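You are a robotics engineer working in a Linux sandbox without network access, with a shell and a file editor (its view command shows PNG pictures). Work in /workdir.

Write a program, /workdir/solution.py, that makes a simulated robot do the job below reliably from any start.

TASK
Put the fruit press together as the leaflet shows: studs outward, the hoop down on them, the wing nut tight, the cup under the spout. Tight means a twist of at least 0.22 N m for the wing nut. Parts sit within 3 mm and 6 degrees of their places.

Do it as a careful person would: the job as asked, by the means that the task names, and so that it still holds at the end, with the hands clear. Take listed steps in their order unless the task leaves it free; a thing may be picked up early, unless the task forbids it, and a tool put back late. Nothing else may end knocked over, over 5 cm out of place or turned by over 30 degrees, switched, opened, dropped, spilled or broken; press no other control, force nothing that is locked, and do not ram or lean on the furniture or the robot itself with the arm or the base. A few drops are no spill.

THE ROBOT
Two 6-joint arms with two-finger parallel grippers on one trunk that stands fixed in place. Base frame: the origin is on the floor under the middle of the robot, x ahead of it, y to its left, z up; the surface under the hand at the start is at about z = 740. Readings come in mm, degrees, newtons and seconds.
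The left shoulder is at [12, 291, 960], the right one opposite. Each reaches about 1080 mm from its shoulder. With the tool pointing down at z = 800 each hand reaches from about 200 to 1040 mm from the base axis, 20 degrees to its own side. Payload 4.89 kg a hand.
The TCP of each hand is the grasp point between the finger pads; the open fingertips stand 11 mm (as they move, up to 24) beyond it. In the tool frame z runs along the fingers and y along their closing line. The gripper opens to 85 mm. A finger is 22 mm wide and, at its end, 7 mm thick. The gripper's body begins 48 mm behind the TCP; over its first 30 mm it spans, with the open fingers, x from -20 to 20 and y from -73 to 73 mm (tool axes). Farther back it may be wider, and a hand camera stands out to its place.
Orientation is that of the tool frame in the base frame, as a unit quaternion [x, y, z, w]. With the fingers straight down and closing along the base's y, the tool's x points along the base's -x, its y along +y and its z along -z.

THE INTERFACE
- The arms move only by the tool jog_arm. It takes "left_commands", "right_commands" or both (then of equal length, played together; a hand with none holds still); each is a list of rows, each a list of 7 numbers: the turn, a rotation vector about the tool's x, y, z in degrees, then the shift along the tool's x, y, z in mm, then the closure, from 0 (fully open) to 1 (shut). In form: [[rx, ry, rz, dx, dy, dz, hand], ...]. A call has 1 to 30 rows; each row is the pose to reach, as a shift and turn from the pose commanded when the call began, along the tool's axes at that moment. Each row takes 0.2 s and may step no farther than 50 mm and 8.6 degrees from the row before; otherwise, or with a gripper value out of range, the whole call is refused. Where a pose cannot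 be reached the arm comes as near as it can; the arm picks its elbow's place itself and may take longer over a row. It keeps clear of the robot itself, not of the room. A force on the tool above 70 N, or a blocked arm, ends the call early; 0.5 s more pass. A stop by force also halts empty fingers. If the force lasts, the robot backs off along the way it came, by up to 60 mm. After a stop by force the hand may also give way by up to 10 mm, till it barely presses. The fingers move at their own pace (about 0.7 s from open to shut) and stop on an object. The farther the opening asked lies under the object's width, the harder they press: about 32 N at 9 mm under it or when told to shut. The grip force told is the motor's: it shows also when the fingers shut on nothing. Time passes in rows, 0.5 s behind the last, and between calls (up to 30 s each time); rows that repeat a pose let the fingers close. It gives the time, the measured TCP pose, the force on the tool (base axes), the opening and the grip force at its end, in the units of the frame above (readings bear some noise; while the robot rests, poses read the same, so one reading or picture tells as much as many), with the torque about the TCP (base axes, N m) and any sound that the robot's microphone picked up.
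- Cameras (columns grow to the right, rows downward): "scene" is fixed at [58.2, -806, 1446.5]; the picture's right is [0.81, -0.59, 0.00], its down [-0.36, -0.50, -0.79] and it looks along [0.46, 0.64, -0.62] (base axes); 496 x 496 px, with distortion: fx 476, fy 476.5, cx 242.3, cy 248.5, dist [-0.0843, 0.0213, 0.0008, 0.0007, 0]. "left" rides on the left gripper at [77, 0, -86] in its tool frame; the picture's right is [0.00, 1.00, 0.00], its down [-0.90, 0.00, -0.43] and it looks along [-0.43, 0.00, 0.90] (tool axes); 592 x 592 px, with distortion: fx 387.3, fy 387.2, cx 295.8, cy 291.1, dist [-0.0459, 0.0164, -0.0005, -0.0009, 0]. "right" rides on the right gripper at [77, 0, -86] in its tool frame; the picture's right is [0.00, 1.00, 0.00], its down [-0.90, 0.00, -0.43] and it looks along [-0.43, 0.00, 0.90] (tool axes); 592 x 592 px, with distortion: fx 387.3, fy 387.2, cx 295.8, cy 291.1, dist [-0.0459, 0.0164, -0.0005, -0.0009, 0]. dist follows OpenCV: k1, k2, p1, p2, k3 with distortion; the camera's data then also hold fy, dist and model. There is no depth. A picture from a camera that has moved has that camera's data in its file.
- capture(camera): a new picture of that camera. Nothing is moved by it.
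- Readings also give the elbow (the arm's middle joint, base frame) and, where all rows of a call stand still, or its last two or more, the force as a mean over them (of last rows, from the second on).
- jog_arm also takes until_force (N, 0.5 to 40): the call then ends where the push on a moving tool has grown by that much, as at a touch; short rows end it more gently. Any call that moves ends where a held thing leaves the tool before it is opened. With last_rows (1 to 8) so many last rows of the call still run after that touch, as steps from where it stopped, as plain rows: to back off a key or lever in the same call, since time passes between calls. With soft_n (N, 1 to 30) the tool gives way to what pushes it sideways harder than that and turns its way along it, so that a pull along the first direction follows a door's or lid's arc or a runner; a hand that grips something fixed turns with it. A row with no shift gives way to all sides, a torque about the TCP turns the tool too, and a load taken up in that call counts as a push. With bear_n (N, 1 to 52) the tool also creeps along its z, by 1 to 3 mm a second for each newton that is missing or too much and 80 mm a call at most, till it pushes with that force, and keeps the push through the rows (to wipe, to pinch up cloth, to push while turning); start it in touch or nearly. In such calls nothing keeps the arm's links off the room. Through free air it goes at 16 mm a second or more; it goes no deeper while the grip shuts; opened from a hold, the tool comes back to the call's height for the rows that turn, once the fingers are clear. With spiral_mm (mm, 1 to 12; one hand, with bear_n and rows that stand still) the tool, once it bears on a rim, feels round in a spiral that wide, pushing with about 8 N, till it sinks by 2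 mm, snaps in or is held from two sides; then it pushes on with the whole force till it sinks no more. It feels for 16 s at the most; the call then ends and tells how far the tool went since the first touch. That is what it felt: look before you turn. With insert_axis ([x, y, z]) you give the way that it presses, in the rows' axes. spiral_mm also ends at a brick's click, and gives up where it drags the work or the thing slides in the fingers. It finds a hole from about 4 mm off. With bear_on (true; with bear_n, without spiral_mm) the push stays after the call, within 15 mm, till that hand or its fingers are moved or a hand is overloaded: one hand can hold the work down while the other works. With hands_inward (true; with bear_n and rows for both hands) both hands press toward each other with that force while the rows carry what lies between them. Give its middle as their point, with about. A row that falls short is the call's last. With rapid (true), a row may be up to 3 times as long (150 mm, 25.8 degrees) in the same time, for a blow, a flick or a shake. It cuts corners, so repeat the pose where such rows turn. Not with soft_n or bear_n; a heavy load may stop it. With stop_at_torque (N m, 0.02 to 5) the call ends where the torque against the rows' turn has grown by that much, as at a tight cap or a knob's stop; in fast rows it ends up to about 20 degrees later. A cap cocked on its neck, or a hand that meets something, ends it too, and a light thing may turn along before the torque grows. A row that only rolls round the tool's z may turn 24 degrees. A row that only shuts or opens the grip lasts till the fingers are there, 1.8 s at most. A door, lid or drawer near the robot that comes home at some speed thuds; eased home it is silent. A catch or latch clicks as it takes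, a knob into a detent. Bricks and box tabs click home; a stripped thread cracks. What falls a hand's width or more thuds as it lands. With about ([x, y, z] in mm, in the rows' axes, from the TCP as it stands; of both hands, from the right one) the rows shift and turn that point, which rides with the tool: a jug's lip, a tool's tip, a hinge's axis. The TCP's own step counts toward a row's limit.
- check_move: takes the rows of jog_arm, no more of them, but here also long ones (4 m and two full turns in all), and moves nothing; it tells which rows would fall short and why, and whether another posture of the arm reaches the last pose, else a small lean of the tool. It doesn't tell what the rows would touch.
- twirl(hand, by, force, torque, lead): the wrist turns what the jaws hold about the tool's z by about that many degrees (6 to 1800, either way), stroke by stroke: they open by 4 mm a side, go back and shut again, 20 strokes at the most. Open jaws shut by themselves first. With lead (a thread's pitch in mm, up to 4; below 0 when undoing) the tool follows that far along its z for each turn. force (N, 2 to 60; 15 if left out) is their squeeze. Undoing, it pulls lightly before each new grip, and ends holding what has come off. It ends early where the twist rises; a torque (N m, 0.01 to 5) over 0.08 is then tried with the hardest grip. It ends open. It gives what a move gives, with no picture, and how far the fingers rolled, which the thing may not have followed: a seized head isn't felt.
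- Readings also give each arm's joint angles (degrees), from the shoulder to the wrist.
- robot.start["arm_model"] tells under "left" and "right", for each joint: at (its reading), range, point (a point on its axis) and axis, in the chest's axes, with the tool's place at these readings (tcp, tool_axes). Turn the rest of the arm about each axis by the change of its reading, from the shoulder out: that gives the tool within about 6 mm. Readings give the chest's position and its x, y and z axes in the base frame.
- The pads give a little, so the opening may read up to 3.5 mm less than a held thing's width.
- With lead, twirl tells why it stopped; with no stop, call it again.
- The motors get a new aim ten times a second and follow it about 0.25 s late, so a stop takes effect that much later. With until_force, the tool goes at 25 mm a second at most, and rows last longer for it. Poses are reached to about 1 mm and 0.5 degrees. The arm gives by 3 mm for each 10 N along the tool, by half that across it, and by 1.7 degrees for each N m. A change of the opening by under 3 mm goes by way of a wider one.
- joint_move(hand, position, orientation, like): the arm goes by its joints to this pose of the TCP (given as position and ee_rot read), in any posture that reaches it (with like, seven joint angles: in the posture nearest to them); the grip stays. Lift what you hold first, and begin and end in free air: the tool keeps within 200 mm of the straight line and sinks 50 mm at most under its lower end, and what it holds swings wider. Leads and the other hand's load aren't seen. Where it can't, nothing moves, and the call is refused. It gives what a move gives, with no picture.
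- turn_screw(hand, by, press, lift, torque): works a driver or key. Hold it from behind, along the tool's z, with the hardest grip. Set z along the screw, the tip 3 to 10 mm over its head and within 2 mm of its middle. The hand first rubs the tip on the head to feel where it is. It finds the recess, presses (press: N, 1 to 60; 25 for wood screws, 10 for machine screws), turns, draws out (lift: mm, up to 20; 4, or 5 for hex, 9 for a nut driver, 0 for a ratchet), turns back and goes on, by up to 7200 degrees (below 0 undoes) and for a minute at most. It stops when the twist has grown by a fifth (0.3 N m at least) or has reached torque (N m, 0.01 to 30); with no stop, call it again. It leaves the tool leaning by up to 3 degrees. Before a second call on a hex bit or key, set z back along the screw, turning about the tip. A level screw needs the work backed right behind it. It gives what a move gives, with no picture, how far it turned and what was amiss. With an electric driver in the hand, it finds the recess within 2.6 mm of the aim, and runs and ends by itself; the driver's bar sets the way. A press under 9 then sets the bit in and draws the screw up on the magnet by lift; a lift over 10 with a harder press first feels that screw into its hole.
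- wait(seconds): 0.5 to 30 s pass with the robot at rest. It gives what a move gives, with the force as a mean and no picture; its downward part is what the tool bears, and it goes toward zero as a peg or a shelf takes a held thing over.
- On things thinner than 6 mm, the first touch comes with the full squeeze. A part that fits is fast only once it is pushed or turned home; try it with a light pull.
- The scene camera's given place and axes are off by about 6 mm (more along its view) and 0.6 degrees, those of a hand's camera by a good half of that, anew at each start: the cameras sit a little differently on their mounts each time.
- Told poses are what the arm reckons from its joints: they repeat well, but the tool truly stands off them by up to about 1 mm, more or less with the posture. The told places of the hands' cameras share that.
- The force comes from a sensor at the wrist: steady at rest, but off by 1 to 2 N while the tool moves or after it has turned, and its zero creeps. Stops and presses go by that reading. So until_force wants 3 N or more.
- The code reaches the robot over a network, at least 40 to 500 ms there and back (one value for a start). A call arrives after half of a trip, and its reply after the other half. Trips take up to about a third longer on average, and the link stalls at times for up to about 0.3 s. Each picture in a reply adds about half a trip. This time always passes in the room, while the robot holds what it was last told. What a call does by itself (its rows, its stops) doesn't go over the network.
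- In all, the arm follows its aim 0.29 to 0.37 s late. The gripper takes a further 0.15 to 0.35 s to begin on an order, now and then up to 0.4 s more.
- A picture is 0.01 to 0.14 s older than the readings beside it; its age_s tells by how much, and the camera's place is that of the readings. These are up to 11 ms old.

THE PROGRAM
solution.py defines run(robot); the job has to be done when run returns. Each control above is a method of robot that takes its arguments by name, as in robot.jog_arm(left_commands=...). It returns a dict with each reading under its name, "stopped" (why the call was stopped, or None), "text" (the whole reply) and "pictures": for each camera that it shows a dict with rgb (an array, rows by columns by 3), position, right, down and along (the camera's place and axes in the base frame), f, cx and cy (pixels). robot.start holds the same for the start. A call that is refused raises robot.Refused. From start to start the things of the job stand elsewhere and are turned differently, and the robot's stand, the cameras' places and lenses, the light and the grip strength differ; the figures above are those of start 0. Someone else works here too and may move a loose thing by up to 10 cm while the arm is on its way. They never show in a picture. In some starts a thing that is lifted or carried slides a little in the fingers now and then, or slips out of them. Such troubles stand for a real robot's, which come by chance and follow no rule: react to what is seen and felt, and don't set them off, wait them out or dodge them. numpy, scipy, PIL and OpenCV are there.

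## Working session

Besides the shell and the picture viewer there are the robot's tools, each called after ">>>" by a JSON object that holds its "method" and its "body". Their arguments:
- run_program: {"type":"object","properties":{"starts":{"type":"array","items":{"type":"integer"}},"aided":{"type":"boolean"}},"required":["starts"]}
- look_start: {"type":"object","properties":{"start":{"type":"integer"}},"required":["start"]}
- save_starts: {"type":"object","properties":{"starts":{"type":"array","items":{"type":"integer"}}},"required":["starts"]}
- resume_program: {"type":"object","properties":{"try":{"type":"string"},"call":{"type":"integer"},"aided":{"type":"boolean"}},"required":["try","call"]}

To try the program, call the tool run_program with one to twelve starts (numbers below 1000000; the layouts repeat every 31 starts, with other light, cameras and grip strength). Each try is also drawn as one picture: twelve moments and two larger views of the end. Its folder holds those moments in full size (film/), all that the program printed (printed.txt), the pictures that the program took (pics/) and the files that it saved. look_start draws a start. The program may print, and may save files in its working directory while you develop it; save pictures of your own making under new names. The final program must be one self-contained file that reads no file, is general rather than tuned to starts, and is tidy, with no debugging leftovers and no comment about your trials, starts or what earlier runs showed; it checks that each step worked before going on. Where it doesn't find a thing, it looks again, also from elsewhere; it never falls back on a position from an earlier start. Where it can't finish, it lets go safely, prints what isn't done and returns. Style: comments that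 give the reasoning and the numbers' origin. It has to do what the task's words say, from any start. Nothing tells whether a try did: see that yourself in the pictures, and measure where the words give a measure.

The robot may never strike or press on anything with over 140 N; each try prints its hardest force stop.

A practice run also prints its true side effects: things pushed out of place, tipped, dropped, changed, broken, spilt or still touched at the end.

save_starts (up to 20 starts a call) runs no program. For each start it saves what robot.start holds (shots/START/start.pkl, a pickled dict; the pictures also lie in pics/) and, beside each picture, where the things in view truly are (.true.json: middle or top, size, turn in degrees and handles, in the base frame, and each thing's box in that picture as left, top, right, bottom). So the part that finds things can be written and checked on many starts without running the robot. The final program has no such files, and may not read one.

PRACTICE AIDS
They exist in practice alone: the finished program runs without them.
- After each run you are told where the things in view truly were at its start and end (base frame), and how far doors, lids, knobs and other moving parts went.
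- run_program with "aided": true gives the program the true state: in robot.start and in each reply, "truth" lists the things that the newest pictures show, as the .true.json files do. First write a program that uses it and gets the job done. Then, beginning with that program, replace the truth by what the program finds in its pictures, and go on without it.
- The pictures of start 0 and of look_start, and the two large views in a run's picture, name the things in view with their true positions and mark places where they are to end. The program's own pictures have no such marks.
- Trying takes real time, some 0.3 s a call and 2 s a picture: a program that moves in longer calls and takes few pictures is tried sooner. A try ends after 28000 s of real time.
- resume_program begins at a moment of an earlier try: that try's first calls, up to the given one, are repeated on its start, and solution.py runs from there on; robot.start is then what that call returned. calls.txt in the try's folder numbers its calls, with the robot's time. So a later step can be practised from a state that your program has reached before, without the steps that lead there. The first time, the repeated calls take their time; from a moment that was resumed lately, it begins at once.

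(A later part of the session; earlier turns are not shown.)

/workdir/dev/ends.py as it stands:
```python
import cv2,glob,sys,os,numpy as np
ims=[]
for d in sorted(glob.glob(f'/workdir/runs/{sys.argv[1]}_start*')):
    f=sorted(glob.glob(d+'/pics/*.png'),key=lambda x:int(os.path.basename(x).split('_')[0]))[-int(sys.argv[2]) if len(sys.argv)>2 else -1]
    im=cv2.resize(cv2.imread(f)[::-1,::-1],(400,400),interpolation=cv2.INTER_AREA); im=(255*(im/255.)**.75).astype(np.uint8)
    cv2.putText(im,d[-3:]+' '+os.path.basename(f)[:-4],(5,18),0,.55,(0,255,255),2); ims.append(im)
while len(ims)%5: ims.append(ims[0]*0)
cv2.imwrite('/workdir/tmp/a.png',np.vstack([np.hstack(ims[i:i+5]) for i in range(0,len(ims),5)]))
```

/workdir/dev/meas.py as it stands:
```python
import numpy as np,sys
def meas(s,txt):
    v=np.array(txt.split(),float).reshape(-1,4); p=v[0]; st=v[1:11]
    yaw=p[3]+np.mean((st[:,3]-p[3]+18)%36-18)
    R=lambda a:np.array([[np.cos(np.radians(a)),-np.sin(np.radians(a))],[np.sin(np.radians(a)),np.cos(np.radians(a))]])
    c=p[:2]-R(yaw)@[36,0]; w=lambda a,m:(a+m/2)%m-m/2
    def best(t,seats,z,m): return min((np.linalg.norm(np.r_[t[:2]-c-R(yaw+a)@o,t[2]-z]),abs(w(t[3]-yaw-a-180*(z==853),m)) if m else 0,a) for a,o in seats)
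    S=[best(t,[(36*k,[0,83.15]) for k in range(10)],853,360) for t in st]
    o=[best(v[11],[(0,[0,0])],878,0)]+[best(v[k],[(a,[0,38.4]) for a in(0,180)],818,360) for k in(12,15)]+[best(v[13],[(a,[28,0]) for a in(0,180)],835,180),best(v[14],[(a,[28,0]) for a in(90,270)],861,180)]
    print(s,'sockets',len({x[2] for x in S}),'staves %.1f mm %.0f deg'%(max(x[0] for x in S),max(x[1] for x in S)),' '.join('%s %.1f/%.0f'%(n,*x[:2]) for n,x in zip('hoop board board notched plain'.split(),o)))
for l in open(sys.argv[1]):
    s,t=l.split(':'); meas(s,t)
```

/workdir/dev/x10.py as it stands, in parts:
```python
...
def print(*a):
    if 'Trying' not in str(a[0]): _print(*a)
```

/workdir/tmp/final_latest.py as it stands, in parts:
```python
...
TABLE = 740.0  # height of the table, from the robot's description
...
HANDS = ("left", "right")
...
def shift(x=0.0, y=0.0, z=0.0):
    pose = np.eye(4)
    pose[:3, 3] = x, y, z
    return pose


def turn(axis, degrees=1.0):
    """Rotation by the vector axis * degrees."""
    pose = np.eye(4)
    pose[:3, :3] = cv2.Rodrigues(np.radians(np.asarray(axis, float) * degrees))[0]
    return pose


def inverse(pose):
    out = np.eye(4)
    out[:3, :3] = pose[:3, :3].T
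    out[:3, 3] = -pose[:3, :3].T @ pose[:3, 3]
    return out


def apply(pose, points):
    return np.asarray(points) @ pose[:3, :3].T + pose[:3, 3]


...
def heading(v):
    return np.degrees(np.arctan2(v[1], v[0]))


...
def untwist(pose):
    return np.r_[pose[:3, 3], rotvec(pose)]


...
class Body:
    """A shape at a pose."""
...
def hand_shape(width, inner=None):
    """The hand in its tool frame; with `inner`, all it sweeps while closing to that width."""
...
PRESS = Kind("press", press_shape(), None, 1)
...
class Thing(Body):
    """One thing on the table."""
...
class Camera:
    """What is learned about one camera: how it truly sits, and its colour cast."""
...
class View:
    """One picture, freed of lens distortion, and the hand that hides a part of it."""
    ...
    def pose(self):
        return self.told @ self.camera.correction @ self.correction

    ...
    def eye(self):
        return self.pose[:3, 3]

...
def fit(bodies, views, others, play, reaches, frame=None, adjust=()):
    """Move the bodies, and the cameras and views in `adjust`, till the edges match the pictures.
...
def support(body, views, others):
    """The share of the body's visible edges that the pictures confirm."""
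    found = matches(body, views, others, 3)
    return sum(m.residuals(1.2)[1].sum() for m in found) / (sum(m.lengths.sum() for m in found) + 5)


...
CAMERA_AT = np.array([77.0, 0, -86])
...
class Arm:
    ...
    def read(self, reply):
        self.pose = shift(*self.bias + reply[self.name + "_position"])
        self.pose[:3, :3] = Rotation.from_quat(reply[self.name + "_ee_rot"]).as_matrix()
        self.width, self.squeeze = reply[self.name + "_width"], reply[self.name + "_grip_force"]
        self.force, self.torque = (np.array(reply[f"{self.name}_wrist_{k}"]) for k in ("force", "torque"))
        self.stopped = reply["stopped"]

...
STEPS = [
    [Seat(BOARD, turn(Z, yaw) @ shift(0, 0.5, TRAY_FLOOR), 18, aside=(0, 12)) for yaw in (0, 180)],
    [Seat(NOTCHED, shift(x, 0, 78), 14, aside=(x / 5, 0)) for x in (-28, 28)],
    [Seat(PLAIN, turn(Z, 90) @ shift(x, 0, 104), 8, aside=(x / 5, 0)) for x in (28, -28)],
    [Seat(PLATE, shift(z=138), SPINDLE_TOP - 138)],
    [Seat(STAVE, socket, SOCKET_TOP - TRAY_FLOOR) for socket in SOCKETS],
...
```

```bash
cd /workdir && cat > tmp/t048.txt <<'E'
256: 820 194 825 -90 888 181 853 54 846 151 853 18 888 279 853 126 736 230 853 -90 752 278 853 -126 795 309 853 -162 794 151 853 -18 752 181 853 -54 846 309 853 161 903 230 853 90 821 231 878 -39 781 230 818 90 821 202 835 -90 792 229 861 1 860 231 818 -90
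257: 580 49 825 -90 648 37 853 54 606 165 853 162 663 86 853 90 606 6 853 18 513 36 853 -54 647 134 853 126 497 85 853 -90 554 165 853 -162 555 6 853 -18 513 134 853 -126 580 85 878 -17 542 85 818 91 579 113 835 90 552 85 861 -178 617 86 818 -89
258: 593 35 825 -94 626 148 853 158 574 152 853 -166 678 66 853 86 564 -7 853 -22 512 76 853 -94 531 124 853 -130 665 115 853 122 615 -10 853 15 660 18 853 50 525 27 853 -58 595 72 878 -137 556 74 818 87 594 44 835 87 623 70 861 -2 633 69 818 -93
260: 569 198 825 -93 601 312 853 159 592 154 853 15 636 181 853 51 502 189 853 -57 641 279 853 123 507 286 853 -129 549 315 853 -165 488 238 853 -93 541 156 853 -21 654 230 853 87 571 233 878 19 610 233 818 -92 571 261 835 -92 599 233 861 180 533 235 818 88
261: 730 89 825 -90 647 126 853 -91 814 125 853 89 705 205 853 -163 704 46 853 -18 797 75 853 54 755 46 853 18 756 205 853 161 798 173 853 126 663 175 853 -126 662 76 853 -54 731 125 878 30 769 126 818 -90 729 153 835 -90 702 124 861 -179 691 125 818 90
262: 800 28 825 -85 830 -13 853 23 764 140 853 -157 816 145 853 167 735 9 853 -48 869 21 853 59 714 56 853 -85 779 -18 853 -13 725 107 853 -121 880 72 853 95 860 119 853 131 796 64 878 23 835 67 818 -85 794 91 835 95 770 60 861 6 757 59 818 95
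263: 745 -44 825 95 665 -87 853 -85 685 -134 853 -49 781 -157 853 23 819 -123 853 59 811 -25 853 131 767 1 853 167 715 -3 853 -157 676 -37 853 -121 730 -161 853 -13 831 -73 853 96 748 -81 878 -115 708 -84 818 96 745 -53 835 96 720 -83 861 -173 785 -76 818 -84
264: 861 155 825 -89 888 111 853 18 834 270 853 -161 794 141 853 -54 835 111 853 -18 928 241 853 126 885 270 853 163 944 191 853 90 929 143 853 54 793 239 853 -126 778 190 853 -89 860 191 878 -42 822 191 818 91 859 217 835 -92 889 190 861 -179 898 188 818 -89
265: 610 44 825 -91 679 127 853 125 542 32 853 -55 583 0 853 -19 586 159 853 -164 528 81 853 -91 694 78 853 89 638 158 853 161 545 130 853 -126 635 0 853 17 677 29 853 53 610 79 878 -126 572 80 818 89 611 108 835 89 583 79 861 180 649 80 818 -90
E
python dev/meas.py tmp/t048.txt; python dev/ends.py 048 1; cp tmp/a.png tmp/cups048.png; python dev/ends.py 048 4; cp tmp/a.png tmp/tops048.png; cmp solution.py tmp/final_048.py && echo "solution is final_048"
```

```text
256 sockets 10 staves 1.3 mm 1 deg hoop 1.4/0 board 0.7/0 board 1.9/0 notched 1.0/0 plain 1.1/1
257 sockets 10 staves 1.1 mm 0 deg hoop 0.0/0 board 0.4/1 board 1.7/1 notched 1.0/0 plain 0.0/2
258 sockets 10 staves 1.3 mm 1 deg hoop 1.2/0 board 1.2/1 board 1.0/1 notched 1.1/1 plain 1.1/2
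260 sockets 10 staves 0.9 mm 0 deg hoop 1.0/0 board 1.3/1 board 1.1/1 notched 1.6/1 plain 0.5/3
261 sockets 10 staves 1.2 mm 1 deg hoop 0.7/0 board 1.3/0 board 0.9/0 notched 1.4/0 plain 1.2/1
262 sockets 10 staves 1.1 mm 1 deg hoop 0.8/0 board 0.3/0 board 2.1/0 notched 0.8/0 plain 1.7/1
263 sockets 10 staves 0.9 mm 1 deg hoop 1.2/0 board 2.1/1 board 1.5/1 notched 1.3/1 plain 0.7/2
264 sockets 10 staves 1.5 mm 1 deg hoop 0.8/0 board 0.5/1 board 3.4/1 notched 2.6/2 plain 1.2/1
265 sockets 10 staves 1.5 mm 1 deg hoop 1.2/0 board 0.7/0 board 0.7/1 notched 0.1/0 plain 1.5/1
solution is final_048
```

View /workdir/tmp/cups048.png

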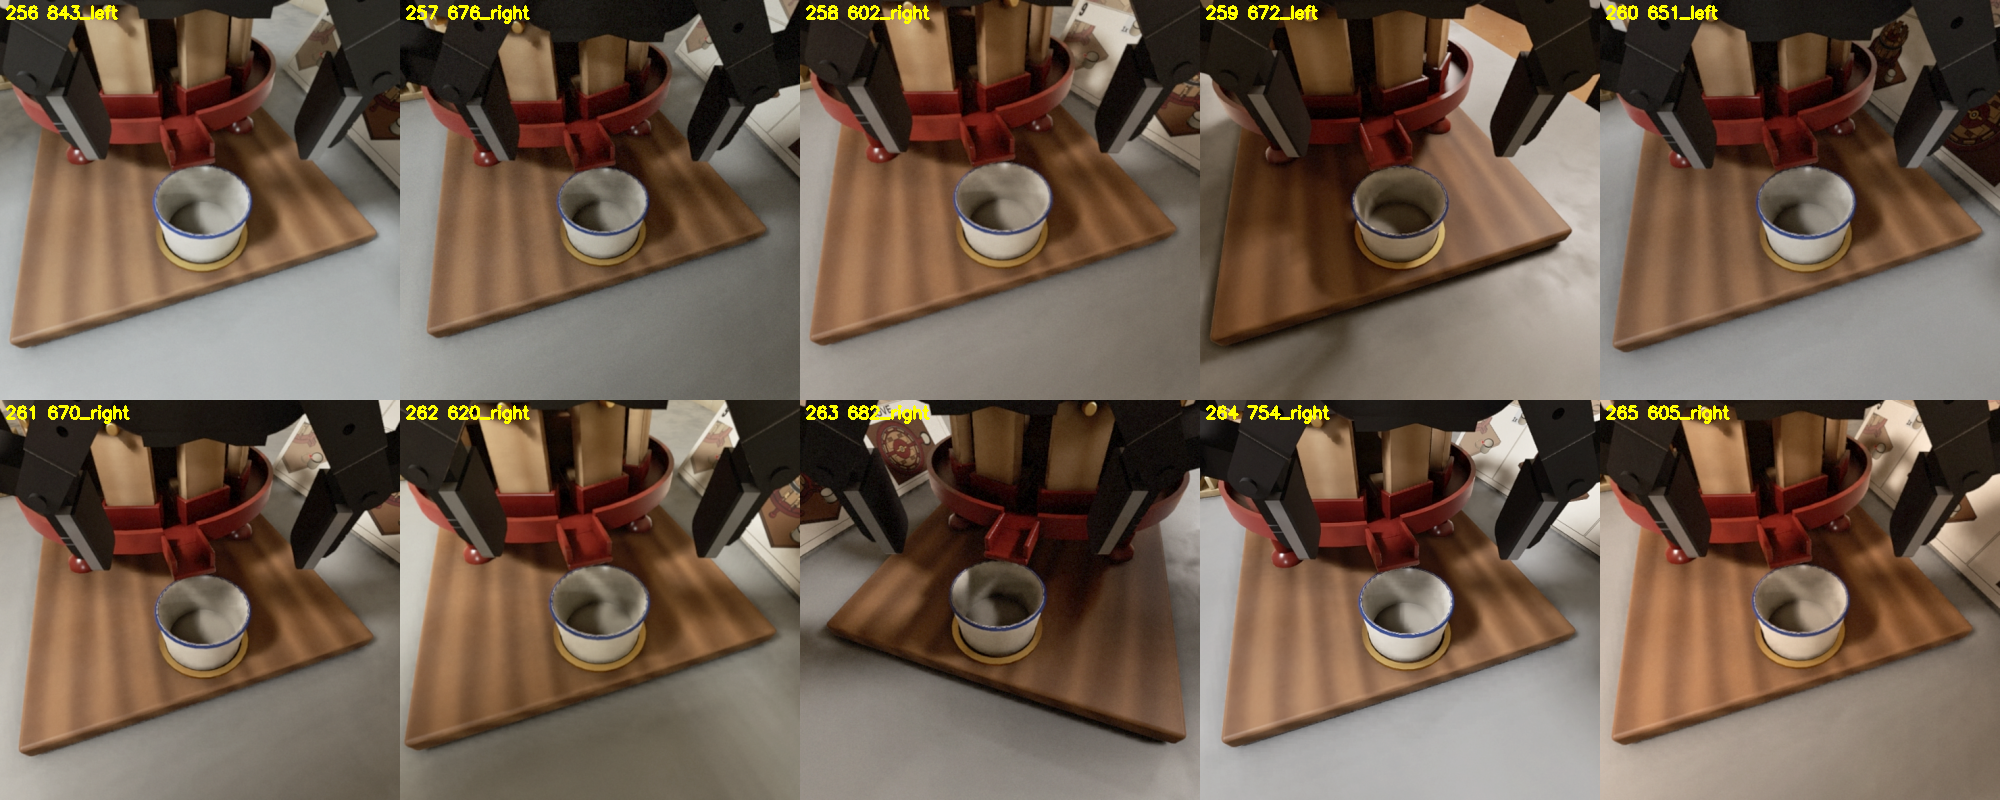

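View /workdir/tmp/tops048.png

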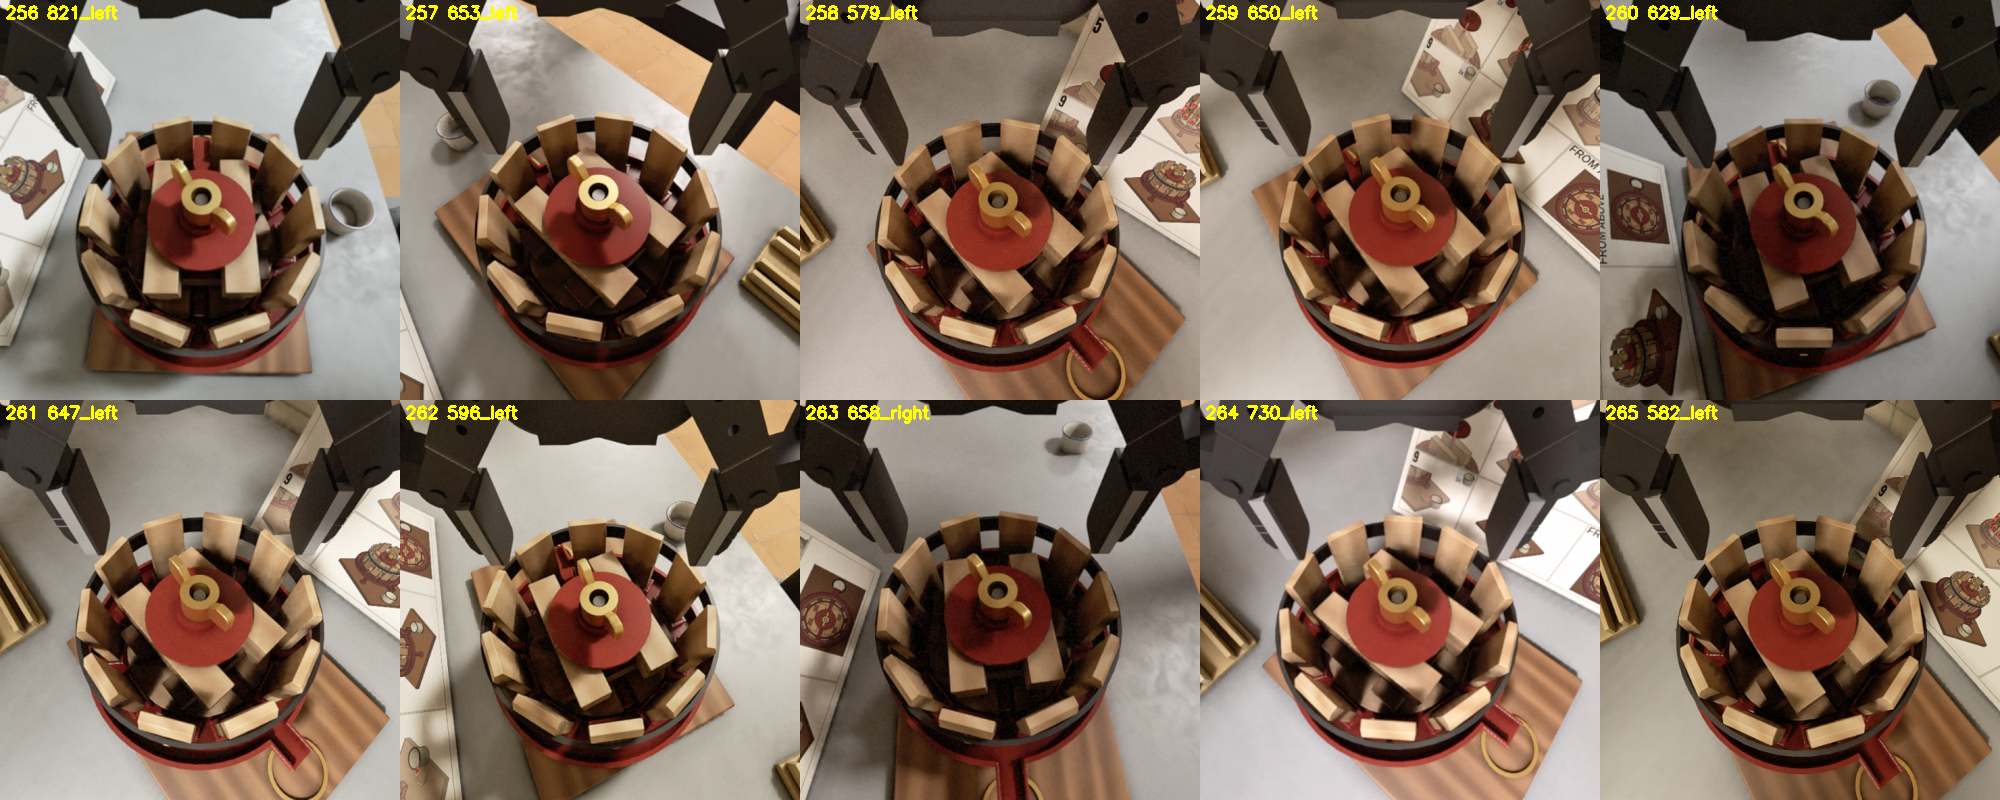

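```bash
cd /workdir && python - <<'P'
import glob
for s in range(256,266):
    L=[l.split() for l in open(f'runs/048_start{s}/calls.txt')]
    t=[float(l[1]) for l in L]; d=[0]+[b-a for a,b in zip(t,t[1:])]
    caps=[i for i,l in enumerate(L) if l[3]=='capture']
    print(s, 'gaps between last captures',[b-a-1 for a,b in zip(caps[-20:],caps[-19:])])
    for a,b in ((caps[-6],caps[-5]),(caps[-5],caps[-4])): print('    ',a+1,' '.join('%.1f'%x for x in d[a+1:b]))
P
ls runs/048_start264/pics | grep png | tr '\n' ' ' | sed 's/\.png//g;s/_right/r/g;s/_left/l/g;s/_scene/s/g'; ls dev; cat dev/track.py
```

```text
256 gaps between last captures [1, 8, 9, 1, 1, 1, 7, 11, 12, 14, 12, 12, 14, 12, 16, 16, 2, 11, 6]
     725 6.6 5.4 1.6 1.8 1.7 2.8 1.8 6.4 9.6 5.2 5.3 2.0 1.8 1.2 2.2 1.9
     742 6.6 2.6 1.8 1.6 2.8 1.6 4.5 6.3 1.4 1.4 1.4 1.4 1.6 1.3 2.2 1.8
257 gaps between last captures [7, 6, 3, 8, 6, 2, 7, 10, 14, 12, 12, 14, 12, 14, 13, 16, 2, 11, 6]
     567 6.6 2.3 1.7 1.5 2.4 1.7 5.1 5.1 3.1 1.4 1.1 2.1 1.7
     581 6.4 1.7 1.6 1.5 2.7 1.6 6.0 6.2 1.3 1.2 1.3 1.3 1.6 1.1 2.1 1.6
258 gaps between last captures [8, 6, 2, 7, 6, 2, 7, 11, 14, 12, 14, 12, 14, 13, 13, 16, 2, 11, 6]
     494 6.1 1.6 1.4 1.3 2.4 2.0 4.9 5.0 2.2 1.3 1.0 1.9 1.6
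     508 6.5 5.2 1.4 1.7 1.4 2.4 1.3 4.4 5.1 1.1 1.2 1.2 1.8 1.0 1.9 1.4
259 gaps between last captures [1, 1, 1, 7, 6, 2, 7, 11, 14, 12, 14, 12, 12, 14, 13, 17, 2, 11, 6]
     561 6.5 2.3 1.6 1.5 2.4 1.7 5.0 5.1 3.0 2.1 1.0 2.1 1.4
     575 6.7 5.0 1.7 1.6 1.5 2.5 1.6 3.5 4.9 1.3 1.2 1.3 1.2 1.4 1.1 2.0 1.7
260 gaps between last captures [8, 6, 2, 7, 6, 2, 7, 11, 12, 14, 12, 14, 12, 12, 16, 14, 2, 11, 6]
     541 6.4 5.1 1.5 1.6 1.3 2.3 1.4 4.9 5.0 4.9 4.9 1.7 1.4 0.9 1.9 2.2
     558 6.2 2.2 1.5 1.3 2.6 1.3 5.1 6.0 1.2 1.1 1.3 0.9 2.0 1.5
261 gaps between last captures [8, 6, 3, 8, 6, 3, 7, 11, 14, 12, 12, 14, 12, 58, 18, 17, 2, 11, 6]
     555 6.6 2.3 1.7 1.5 2.7 1.7 7.9 8.2 5.2 1.3 1.3 1.3 1.3 1.3 1.8 1.1 2.1 1.7
     574 6.6 5.1 1.7 1.8 1.5 2.7 1.7 3.8 5.8 1.3 1.3 1.3 1.3 1.5 1.2 2.1 1.7
262 gaps between last captures [6, 3, 9, 6, 2, 8, 9, 12, 12, 14, 12, 14, 12, 12, 16, 14, 3, 11, 6]
     509 6.3 5.0 1.4 1.7 1.4 2.4 1.7 5.0 5.0 5.0 7.1 1.8 1.9 1.0 2.0 1.6
     526 6.1 2.2 1.6 1.5 2.4 1.4 5.2 5.1 1.2 1.3 1.6 1.0 2.1 2.3
263 gaps between last captures [8, 10, 2, 7, 6, 2, 7, 11, 14, 12, 12, 14, 12, 14, 13, 18, 2, 12, 6]
     569 6.6 2.4 2.0 1.6 2.7 1.8 6.8 5.2 3.1 2.0 1.2 2.2 1.8
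     583 6.5 1.8 1.8 1.6 2.7 1.8 4.1 7.0 1.4 1.4 1.4 1.3 1.5 1.3 1.8 1.2 2.2 1.8
264 gaps between last captures [3, 7, 6, 2, 9, 9, 12, 12, 14, 12, 14, 12, 12, 16, 14, 17, 3, 11, 6]
     640 6.1 2.2 1.6 1.4 2.5 1.6 6.9 7.0 1.3 1.2 1.3 1.0 2.0 1.6
     655 6.1 2.6 1.6 1.4 2.4 1.4 1.2 3.9 1.2 1.2 1.2 1.2 1.2 1.4 1.0 2.1 1.6
265 gaps between last captures [7, 6, 3, 8, 6, 2, 6, 11, 14, 12, 14, 12, 15, 13, 13, 18, 2, 11, 6]
     495 6.5 1.9 1.7 1.5 2.4 1.7 5.1 5.1 2.3 2.1 1.0 2.1 1.9
     509 6.8 5.2 1.6 1.4 1.5 2.5 1.6 4.0 4.9 1.2 1.3 1.3 1.2 1.5 1.5 1.1 2.1 1.7
000l 000r 000s 001s 002l 003r 007r 009r 012r 019l 022l 024l 027l 029l 032l 034l 037l 039l 042l 046r 048r 051r 053r 056r 059r 070r 072r 075r 078r 086r 100l 112l 121l 126r 137r 146r 150r 159r 167r 173r 182r 190r 201r 210r 217l 225l 234l 237l 248l 257l 260l 267l 275l 278l 286l 294l 296l 311l 313l 315l 317l 327l 334l 358l 378l 381l 391l 399l 401l 411l 419l 423l 432l 439l 442l 450l 458l 461l 469l 476l 479l 488l 495l 498l 508l 515l 518l 529l 537l 541l 549l 556l 559l 570l 580l 594l 607l 623l 636l 652l 665l 679l 696l 712l 730l 734r 747r 754r arm0.py
basic.py
br.sh
build.sh
c_view_old.py
e1.py
e2.py
e3.py
e4.py
e5.py
ed.py
ends.py
final.sh
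fl.py
flakes.py
last.sh
lib.py
meas.py
mont.py
n.sh
par.sh
rp.py
sum.sh
tq.py
tq2.py
track.py
track2.py
track3.py
x1.py
x10.py
x11.py
x12.py
x13.py
x2.py
x3.py
x4.py
x5.py
x6.py
x7.py
x8.py
x9.py
xr.py
xs.py
z_dev.py
exec(open('/workdir/dev/lib.py').read())
for d in sorted(sum([glob.glob(f'/workdir/runs/{a}_start*') for a in sys.argv[1:]],[])):
    r=os.path.basename(d)
    try: L=readlog(r)
    except Exception as e: print(r,e); continue
    hist=collections.defaultdict(list)
    for n,l in enumerate(L):
        T=l[2].get('truth') or []
        P=[t for t in T if t['name']=='press base']
        if not P or l[0]!='capture': continue
        F=shift(*P[0]['centre'][:2],0)@turn(Z,P[0]['yaw'])@shift(-36)
        for t in T:
            spec={'half round board':(818,(0,38)),'notched block':(835,(28,0)),'plain block':(861,(0,28)),'iron hoop':(878,(0,0))}.get(t['name'])
            if not spec: continue
            p=apply(inverse(F),t['centre'])
            if norm(p[:2])>60 or abs(p[2]-spec[0])>5: continue
            sg=1 if p[:2]@spec[1]>=0 else -1
            e=norm(np.r_[p[:2]-sg*np.array(spec[1]),p[2]-spec[0]]); a=0 if 'hoop' in t['name'] else abs(wrap(t['yaw']-P[0]['yaw'],90))
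            h=hist[t['name'][:5],sg]
            if not h or abs(e-h[-1][1])>1.1 or abs(a-h[-1][2])>1.5: h.append((n,round(e,1),a))
    print(r,'; '.join(k[0]+' '+' '.join('%d:%.1f/%d'%x for x in h) for k,h in hist.items() if len(h)>1 or h[0][1]>2))
```

```bash
cd /workdir && cat dev/lib.py; grep -n "def sight_press" -A22 src/f_bench.py; grep -n "^def settle" -A22 src/*.py | cut -d- -f3-; grep -n "^def fit" -A12 src/*.py | cut -d- -f3-; grep -n "^class View" -A25 src/c_view.py | cut -d- -f2-;  grep -n "^class Thing" -A22 src/*.py | cut -d- -f3-
```

```text
import sys,pickle,time,glob,os
for f in sorted(glob.glob('/workdir/src/[a-z]_*.py')): exec(compile(open(f).read(),f,'exec'))
np.set_printoptions(suppress=True,precision=2,linewidth=160)
def sheet(ims,cols,fn='/workdir/tmp/a.png'):
    ims=list(ims)
    while len(ims)%cols: ims.append(ims[0]*0)
    cv2.imwrite(fn,np.vstack([np.hstack(ims[i:i+cols]) for i in range(0,len(ims),cols)]))
def overlay(v,bodies,size=592,crop=None,gam=.8,dot=10,others=None):
    c,s=np.array([296,296.]),296
    if crop is not None: c=v.project(np.array(crop[:3],float))[0]; s=crop[3]*387/norm(v.eye-crop[:3])
    k=size/(2*s); M=np.array([[-k,0,size/2+k*c[0]],[0,-k,size/2+k*c[1]]])
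    im=cv2.warpAffine((255*(v.image[:,:,::-1]/255.)**gam).astype(np.uint8),M,(size,size),flags=cv2.INTER_CUBIC)
    for i,b in enumerate(bodies):
        for m in matches(b,[v],others or bodies,2):
            for p in m.pixels@M[:,:2].T+M[:,2]: cv2.circle(im,(int(p[0]*16),int(p[1]*16)),dot,[(0,255,0),(255,255,0),(255,0,255),(255,100,50)][i%4],-1,cv2.LINE_AA,4)
    return im
def loadsurvey(s):
    D=pickle.load(open(sorted(glob.glob(f'/workdir/runs/0[01][089]_start{s}/log.pkl'))[0],'rb'))
    C={h:Camera() for h in HANDS}; V=[]
    for l in D['log']:
        T=np.eye(4); T[:3,3],T[:3,:3]=l['pose']
        V.append(View(l['pic'],C[l['h']],Body(hand_shape(85),T)))
    return D,C,V
KINDS={k.name:k for k in list(globals().values()) if isinstance(k,Kind)}
def loadworld(s):
    D,C,V=loadsurvey(s); W=pickle.load(open(f'/workdir/tmp/world{s}.pkl','rb'))
    for h in C: C[h].correction=W['mounts'][h]
    return D,C,V,[Thing(KINDS[n],p) for n,p in W['things']]
exec(compile(open('/workdir/dev/z_dev.py').read(),'z_dev','exec')); _QUIET[0]=False
np.set_printoptions(suppress=True,precision=2,linewidth=160)
def rundir(r): return sorted(glob.glob(f'/workdir/runs/{r}*'),key=len)[0] if not os.path.isdir(r) else r
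@functools.lru_cache(4)
def readlog(r):
    f=open(rundir(r)+'/log.pkl','rb'); L=[]
    while 1:
        try: L.append(pickle.load(f))
        except EOFError: break
    L=[l for l in L if not isinstance(l[2],str)]
    for k in ('left','right','scene'):
        P=[l[2]['pictures'][k] for l in L if k in (l[2].get('pictures') or {})]
        for p,fn in zip(P[::-1],sorted(glob.glob(rundir(r)+f'/pics/*_{k}.png'),key=lambda x:-int(os.path.basename(x).split('_')[0]))): p['file']=fn
    return L
def withpics(r,n,reply):
    reply=dict(reply)
    if reply.get('pictures'): reply['pictures']={k:dict(v,rgb=cv2.imread(v['file'])[:,:,::-1]) for k,v in reply['pictures'].items()}
    return reply
def raw(r,ns=None,size=444,cols=4):
    L=readlog(r); ns=[n for n in (ns or range(1,len(L))) if n<len(L) and L[n][2].get('pictures')]
    ims=[cv2.resize(cv2.imread(list(L[n][2]['pictures'].values())[0]['file'])[::-1,::-1],(size,size),interpolation=cv2.INTER_AREA) for n in ns]
    for n,i in zip(ns,ims): cv2.putText(i,str(n),(5,18),0,.6,(255,255,255),2)
    sheet(ims,min(cols,len(ims)))
class EndOfLog(BaseException): pass
class Replay:
    """Gives back the recorded replies from call n on, whatever is asked."""
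    class Refused(Exception): pass
    def __init__(s,r,n=0,stop=None):
        s.r=r; s.L=readlog(r); _N[0]=n; s.stop=stop or len(s.L)-1
        s.start={}
        for l in s.L[:n+1]: s.start.update(l[2])
    def __getattr__(s,name):
        def call(**kw):
            if _N[0]>=s.stop or s.L[_N[0]+1][0]!=name: raise EndOfLog(_N[0],name)
            _N[0]+=1; return withpics(s.r,_N[0],s.L[_N[0]][2])
        return call
def snaps(r): return sorted(int(os.path.basename(f)[4:-4]) for f in glob.glob(rundir(r)+'/snap*.pkl'))
def jobat(r,n,stop=None):
    k=max(x for x in snaps(r) if x<=n); job=Job(Replay(r,k,stop)); restore(job,rundir(r)+'/snap%d.pkl'%k); return job
def viewat(r,n,job=None):
    job=job or jobat(r,max(n,snaps(r)[0])); L=readlog(r); rep=withpics(r,n,L[n][2]); h=list(rep['pictures'])[0]; a=job.bench.arms[HANDS.index(h)]
    st={}
    for l in L[:n+1]: st.update(l[2])
    a.read(st); return View(rep['pictures'][h],a.camera,a.hand())
def at(r,n):
    """job, arm, view at picture n"""
    job=Job(Replay(r,n)); restore(job,rundir(r)+'/at/%d.pkl'%n); v=viewat(r,n,job)
    return job,[a for a in job.bench.arms if a.camera is v.camera][0],v
def viewsbetween(r,a,b,job):
    L=readlog(r); return [viewat(r,n,job) for n in range(a,b+1) if L[n][0]=='capture' and L[n][1]['camera']!='scene']
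def truthfit(kind,c,V,known,play=ANYHOW):
    """best pose of a thing near a point, searched with no colour or confirmation tests"""
    S=Search(V,[t for t in known if t.kind is PRESS],np.r_[c[:2],TABLE+2]-(80,80,0),np.r_[c[:2],TABLE+150]+(80,80,0),Body(Shape(200).box(0,1500,-1200,1200,600,1200).finish(),np.eye(4)))
    return S
168:    def sight_press(self, views):
169-        """Fit the press to the pictures, and tell whether they show it. The fit takes up the arm's own error too."""
170-        seen = Thing(PRESS, upright(self.press.pose))
171-        others = [thing for thing in self.things if thing is not self.press]
172-        fit([seen], views, others, (4, 4, 0.7, 0.12, 0.12, 3), (8, 4, 3))
173-        share = support(seen, views, others)
174-        note("  press", untwist(inverse(self.press.pose) @ seen.pose), share)
175-        # Little is left to see of the full press; but that it is just where it was speaks for it too.
176-        shown = share > SEEN - 0.1 * (gap(seen.pose, self.press.pose)[0] < 1.5)
177-        if shown:
178-            self.move_press(seen.pose)
179-        return shown
180-
181-    def follow_press(self):
182-        """Find the press again after it has been moved."""
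183-        views, before = self.look_around(self.press.centre, 430), self.press.pose
184-        for pose in [before] + press_poses(views, before[:3, 3], 130):
185-            self.move_press(pose)
186-            if self.sight_press(views):
187-                return
188-        self.move_press(before)
189-
190-    def look_around(self, point, distance):
src/d_find.py:223:def settle(thing, views, others, play, reaches, frame=None):
    """Fit the thing to the pictures; of a stave, try all four ways round."""
    views = best_views(thing, views)
    fit([thing], views, others, play, reaches, frame)
    thing.support = support(thing, views, others)
    if thing.kind in (PLAIN, HOOP) and thing.pose[2, 2] < -0.1:  # these are the same either way up
        thing.pose = thing.pose @ about(thing.shape.centre, turn(Y, 180))
    if thing.kind is STAVE and thing.support > 0.25:
        first, results = thing.pose, []
        for k, flip in enumerate(STAVE_FLIPS):
            thing.pose = first @ flip
            if k:
                fit([thing], views, others, play, (5, 3), frame)
            share = support(thing, views, others)
            # Earlier evidence speaks for the way it was; and a stud cannot be in the table.
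            merit = (10 * share + sum(stud_evidence(thing, view, others) for view in views)
                     + (k == 0) * min(thing.lead, 3) - 0.5 * max(0, TABLE - 1.5 - thing.bottom))
            results.append((merit, share, thing.pose))
        results.sort(key=lambda each: -each[0])
        _, thing.support, thing.pose = results[0]
        thing.lead = results[0][0] - results[1][0]


src/c_view.py:207:def fit(bodies, views, others, play, reaches, frame=None, adjust=()):
    """Move the bodies, and the cameras and views in `adjust`, till the edges match the pictures.

    `play` is in the axes of `frame`, or of the base at each body's centre.
    `reaches` tell, round by round, within how many pixels edges are sought.
    """
    frames = [shift(*body.centre) if frame is None else frame for body in bodies]
    starts = [body.pose for body in bodies]
    stiffness = (EDGE_NOISE / np.ravel([play] * len(bodies) + [each.play for each in adjust])) ** 2
    state = np.array([np.zeros(6)] * len(bodies) + [untwist(each.correction) for each in adjust])

    def update():
        for body, axes, start, step in zip(bodies, frames, starts, state):
29:class View:
    """One picture, freed of lens distortion, and the hand that hides a part of it."""

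    play = (0.5, 0.5, 0.5, 0.06, 0.06, 0.06)  # how far the arm may stand off what it tells

    def __init__(self, picture, camera, hand=None):
        self.correction = np.eye(4)
        self.camera, self.hand = camera, [hand] if hand else []
        self.told = shift(*picture["position"])
        axes = np.array([picture[k] for k in ("right", "down", "along")], float).T
        self.told[:3, :3] = Rotation.from_matrix(axes).as_matrix()
        self.lens = np.array([[picture["f"], 0, picture["cx"]],
                              [0, picture.get("fy", picture["f"]), picture["cy"]], [0, 0, 1]])
        raw = np.asarray(picture["rgb"], np.float32)
        maps = cv2.initUndistortRectifyMap(self.lens, np.array(picture.get("dist", [0] * 5), float),
                                           None, self.lens, raw.shape[1::-1], cv2.CV_32FC1)
        flat = cv2.remap(raw, *maps, cv2.INTER_CUBIC, borderMode=cv2.BORDER_REPLICATE)
        self.image = np.clip(cv2.GaussianBlur(flat, (0, 0), 0.7), 0, 255)
        self._likeness = {}
        # The table is grey and nearly all else is warmer, so the cooler pixels give the cast.
        logs = np.log(cv2.resize(self.image, (64, 64), interpolation=cv2.INTER_AREA).reshape(-1, 3) + 8)
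        logs = logs[(logs.min(1) > np.log(70)) & (logs.max(1) < np.log(245))]
        logs = logs[abs(logs[:, 0] - logs[:, 2] - 0.1) < 0.25]
        if len(logs) > 200 or not camera.casts:
            camera.casts.append(np.percentile(np.vstack([logs[:, :1] - logs, [0, 0, 0]]), 35, axis=0))

src/b_parts.py:148:class Thing(Body):
    """One thing on the table."""

    def __init__(self, kind, pose):
        super().__init__(kind.shape, pose, kind.colour)
        self.kind = kind
        self.support = 0.0  # how well the pictures confirm the pose
        self.lead = 0.0  # and by how much better than its look-alikes
        self.seat = None  # its place in the press, once it is there
        self.studied = False  # whether it has been looked at closely
        self.stuck = False  # whether it could not be got out of the rack

    @property
    def stands(self):
        """Whether it is upright on the table or in the rack."""
        return self.pose[2, 2] > 0.9995 and min(abs(self.pose[2, 3] - TABLE - level) for level in (0, 10)) < 1
```

```bash
cd /workdir && python - <<'P'
import cv2,numpy as np,glob
ims=[]
for n in '121_l 146_r 173_r 201_r 225_l 248_l 275_l 294_l 594_l 696_l 712_l 730_l'.split():
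    f=glob.glob(f'runs/048_start264/pics/{n}*.png')[0]; im=cv2.imread(f); im=(255*(im/255)**0.6).astype('uint8'); im=cv2.resize(im,(480,480)); cv2.putText(im,n,(5,20),0,0.7,(0,255,255),2); ims.append(im)
cv2.imwrite('tmp/s264.png',np.vstack([np.hstack(ims[i:i+4]) for i in (0,4,8)]))
P
```

```text
(no output)
```

View /workdir/tmp/s264.png

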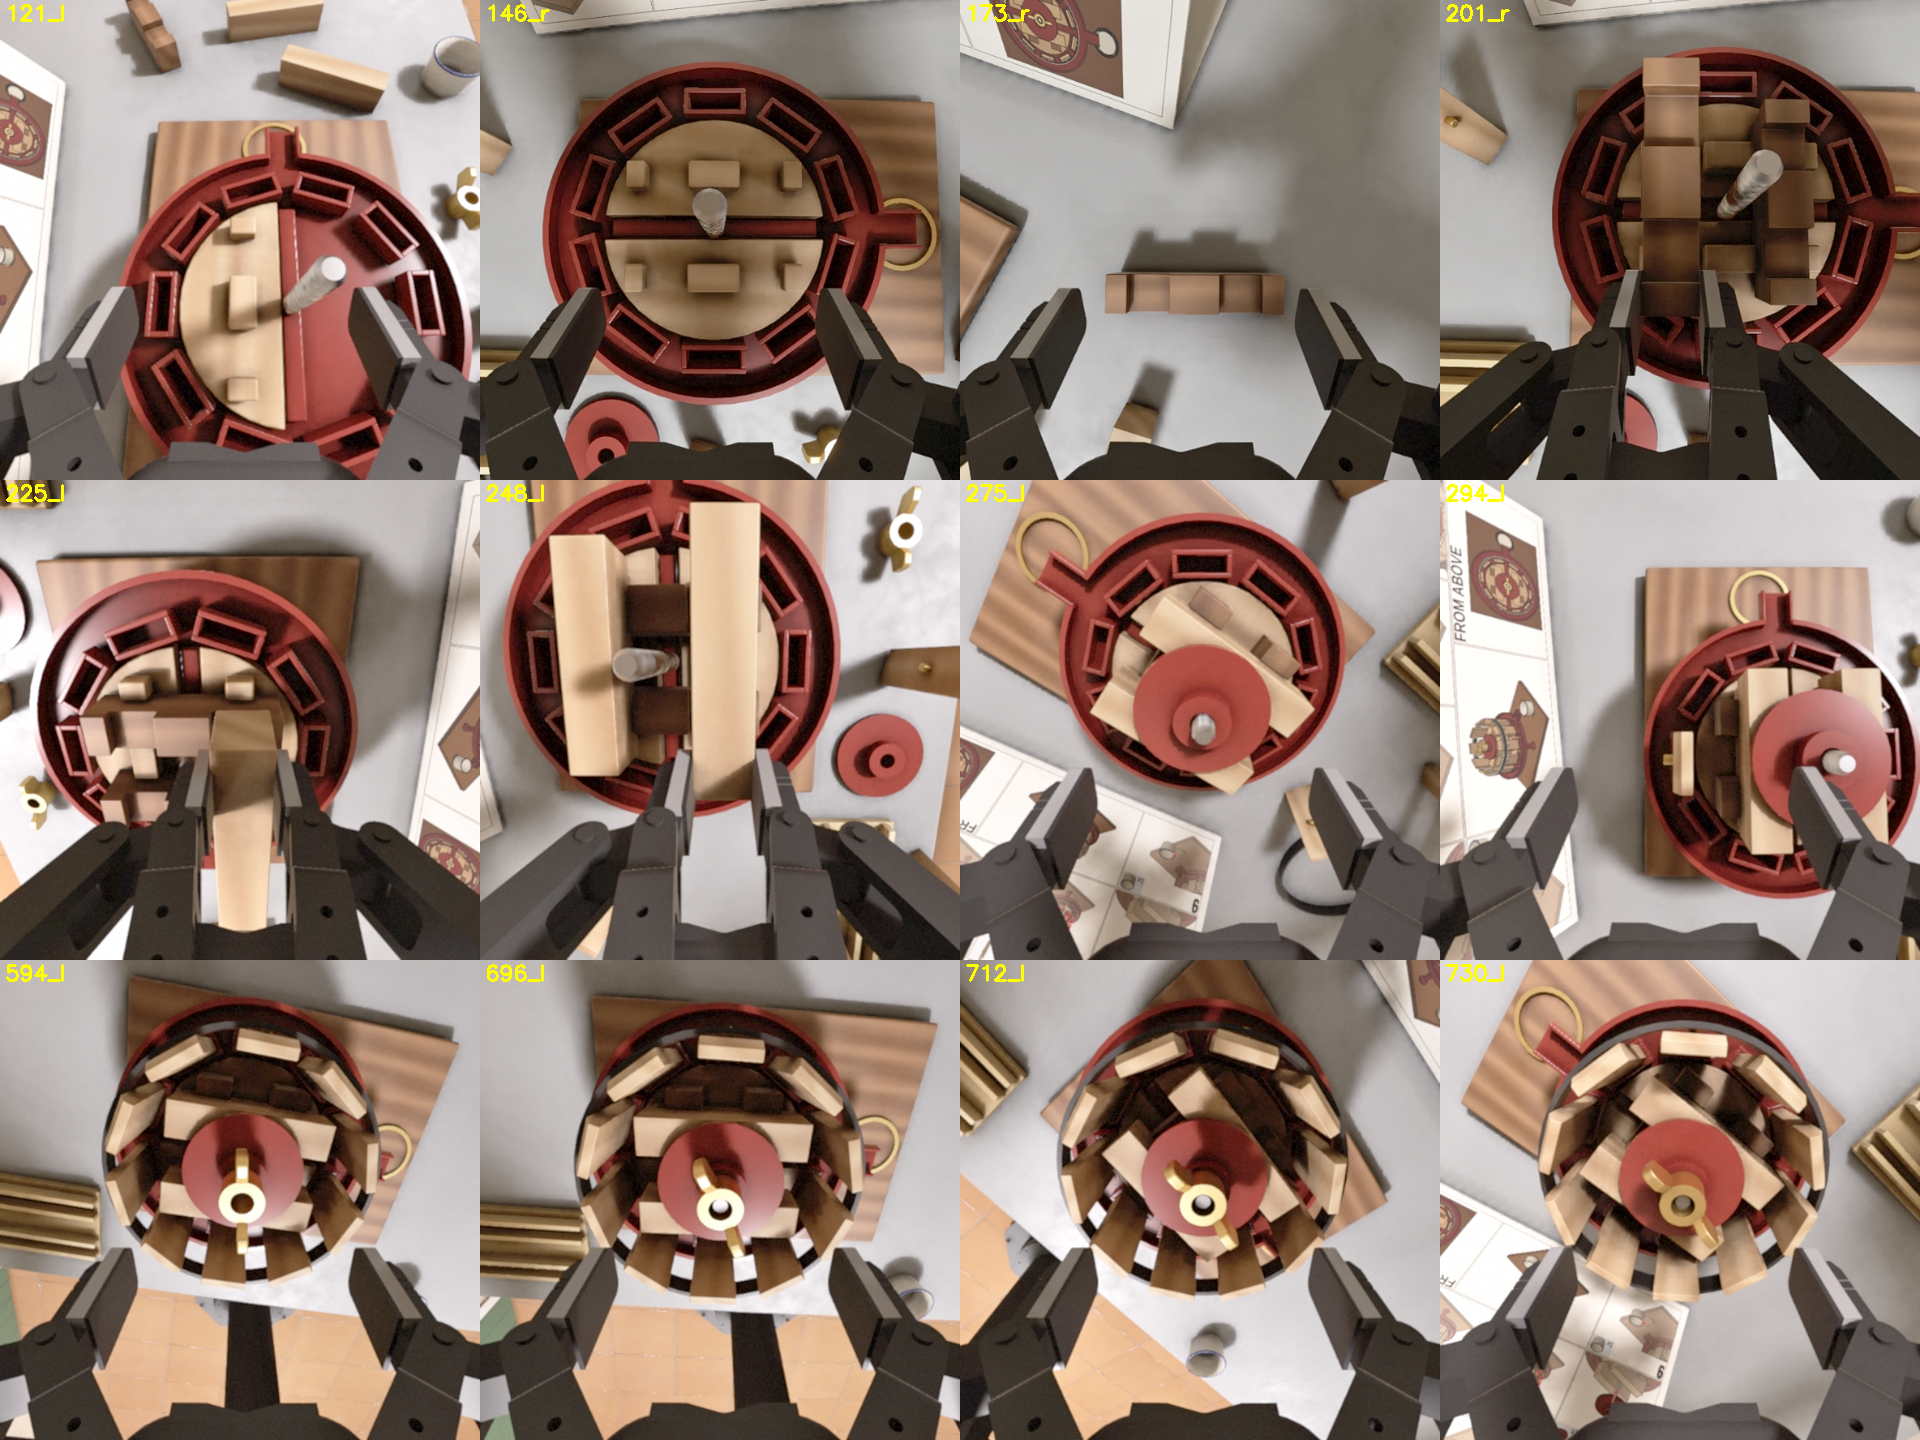

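```bash
cd /workdir && cat > dev/fit264.py <<'E'
exec(open('/workdir/dev/lib.py').read())
import json
C={h:Camera() for h in HANDS}
def view(n):
    f=glob.glob(f'/workdir/runs/048_start264/pics/{n}_*.png')[0]; d=json.load(open(f[:-4]+'.json')); d['rgb']=cv2.imread(f)[:,:,::-1]
    h='left' if 'left' in f else 'right'
    R=np.array([d[k] for k in ('right','down','along')]).T@np.array([[0,1,0],[-.902,0,-.431],[-.431,0,.902]]); T=np.eye(4); T[:3,:3]=R; T[:3,3]=d['position']-R@CAMERA_AT
    return View(d,C[h],Body(hand_shape(85),T))
P0=shift(860.8,190.7,TABLE)@turn(Z,-89.6)
stage={121:1,146:1,190:1,210:2,257:3,275:4,294:4,559:6,594:6,679:6,696:6,712:6,730:6}
V={n:view(n) for n in stage}
p=Thing(PRESS,P0); vs=[V[n] for n in (121,146,190,210,257,275,294)]
fit([p],vs,[],(1,1,.5,.1,.1,.5),(14,8,4,3),adjust=list(C.values())); print(untwist(inverse(P0)@p.pose)); P0=p.pose
for n,k in stage.items():
    seats=[s for ss in STEPS[:k] for s in ss]; things=[Thing(s.kind,P0@s.pose) for s in seats]; p=Thing(PRESS,P0)
    fit([p],[V[n]],things,(4,4,.7,.12,.12,3),(8,4,3))
    for t,s in zip(things,seats): t.pose=p.pose@s.pose
    o=[]
    for t,s in list(zip(things,seats))[:6]:
        fit([t],[V[n]],things+[p],(3,3,.2,.2,.2,3),(8,4,3,3)); d=t.centre-apply(p.pose@s.pose,t.shape.centre)
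        o.append('%s(%d,%d) %4.1f %4.1f %2.0f s%.1f'%(t.kind.name[:2],*(t.centre-p.pose[:3,3])[:2].round(-1)//10,d[0],d[1],heading((inverse(p.pose@s.pose)@t.pose)[:,0]),support(t,[V[n]],things+[p])))
    print(n,(p.pose-P0)[:2,3].round(1),' | '.join(o))
E
python dev/fit264.py
```

```text
[-0.7   0.13  0.02  0.02  0.    0.05]
121 [-0.1 -0. ] ha(4,0)  0.0  0.0 -0 s0.8 | ha(-4,0)  2.9  2.2  0 s0.1
146 [0.1 0. ] ha(4,0)  0.1  0.0 -0 s0.8 | ha(-4,0) -0.0  0.2  0 s0.8
190 [0. 0.] ha(4,0)  0.0  0.0 -0 s0.0 | ha(-4,0)  0.0  0.0 -0 s0.0
210 [-0.1 -0. ] ha(4,0)  0.2  0.1 -0 s0.7 | ha(-4,0) -0.1  0.1  0 s0.7 | no(0,3) -0.1 -0.5 -0 s0.8 | no(0,-3)  0.1  0.1  0 s0.7
257 [ 0. -0.] ha(4,0)  0.1 -0.0 -0 s0.7 | ha(-4,0) -0.2  0.2  0 s0.8 | no(0,3)  0.2 -0.3 -0 s0.6 | no(0,-3)  0.1  0.4  0 s0.6 | pl(3,0)  0.5 -0.3  0 s0.9 | pl(-3,0)  0.1 -0.1 -0 s0.9
275 [-0.  0.] ha(4,0)  0.2 -0.0 -0 s0.7 | ha(-4,0) -0.2  0.1  0 s0.8 | no(0,3)  0.4 -0.1  0 s0.6 | no(0,-3)  0.5  0.0 -0 s0.5 | pl(3,0)  0.6 -0.4  0 s0.8 | pl(-3,0)  0.1 -0.1 -0 s0.8
294 [0.2 0.1] ha(4,0)  0.1  0.1 -0 s0.7 | ha(-4,0) -1.1 -0.1  1 s0.7 | no(0,3) -0.0 -0.1 -0 s0.5 | no(0,-3) -0.2  0.4  0 s0.6 | pl(3,0)  0.4 -0.2  0 s0.8 | pl(-3,0)  0.3  0.1 -0 s0.7
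559 [-0.1  0.1] ha(4,0)  0.0  0.0 -0 s0.0 | ha(-4,0)  0.0  0.0 -0 s0.0 | no(0,3)  0.0  0.0 -0 s0.0 | no(0,-3)  0.0  0.0 -0 s0.0 | pl(3,0)  0.0  0.0  0 s0.0 | pl(-3,0)  0.0  0.0  0 s0.0
594 [ 0.3 -0.1] ha(4,0)  0.2  0.3  0 s0.5 | ha(-4,0) -0.5  0.2  0 s0.4 | no(0,3) -0.6 -0.5  0 s0.6 | no(0,-3)  0.1  0.1  1 s0.4 | pl(3,0)  0.2 -0.2  1 s0.8 | pl(-3,0) -0.2 -0.4  0 s0.8
679 [ 0.3 -0.2] ha(4,0)  0.4  0.3  0 s0.5 | ha(-4,0) -0.6  0.6  0 s0.4 | no(0,3) -0.8 -0.4 -0 s0.5 | no(0,-3) -0.6 -1.3 -0 s0.4 | pl(3,0)  0.3  0.1  1 s0.8 | pl(-3,0) -0.1 -0.5  1 s0.8
696 [ 0.3 -0.4] ha(4,0)  0.4  0.2 -0 s0.5 | ha(-4,0)  1.2  1.3 -2 s0.4 | no(0,3) -0.8 -0.3 -0 s0.5 | no(0,-3) -1.4 -1.5 -2 s0.2 | pl(3,0)  0.2  0.2  1 s0.8 | pl(-3,0) -0.1 -0.5  1 s0.8
712 [ 0.2 -0.2] ha(4,0) -0.9 -0.9  0 s0.7 | ha(-4,0)  0.3  0.4  1 s0.4 | no(0,3) -0.5 -1.1  0 s0.5 | no(0,-3) -0.0  0.6  0 s0.4 | pl(3,0)  0.2 -0.3 -0 s0.7 | pl(-3,0)  0.4 -1.0  0 s0.6
730 [-0.1 -0. ] ha(4,0) -1.5 -2.0  0 s0.5 | ha(-4,0) -0.3  0.3  1 s0.6 | no(0,3)  0.5  0.4  0 s0.6 | no(0,-3)  0.2 -0.9 -1 s0.3 | pl(3,0)  0.5 -0.7 -1 s0.8 | pl(-3,0)  1.0  0.7  1 s0.7
```

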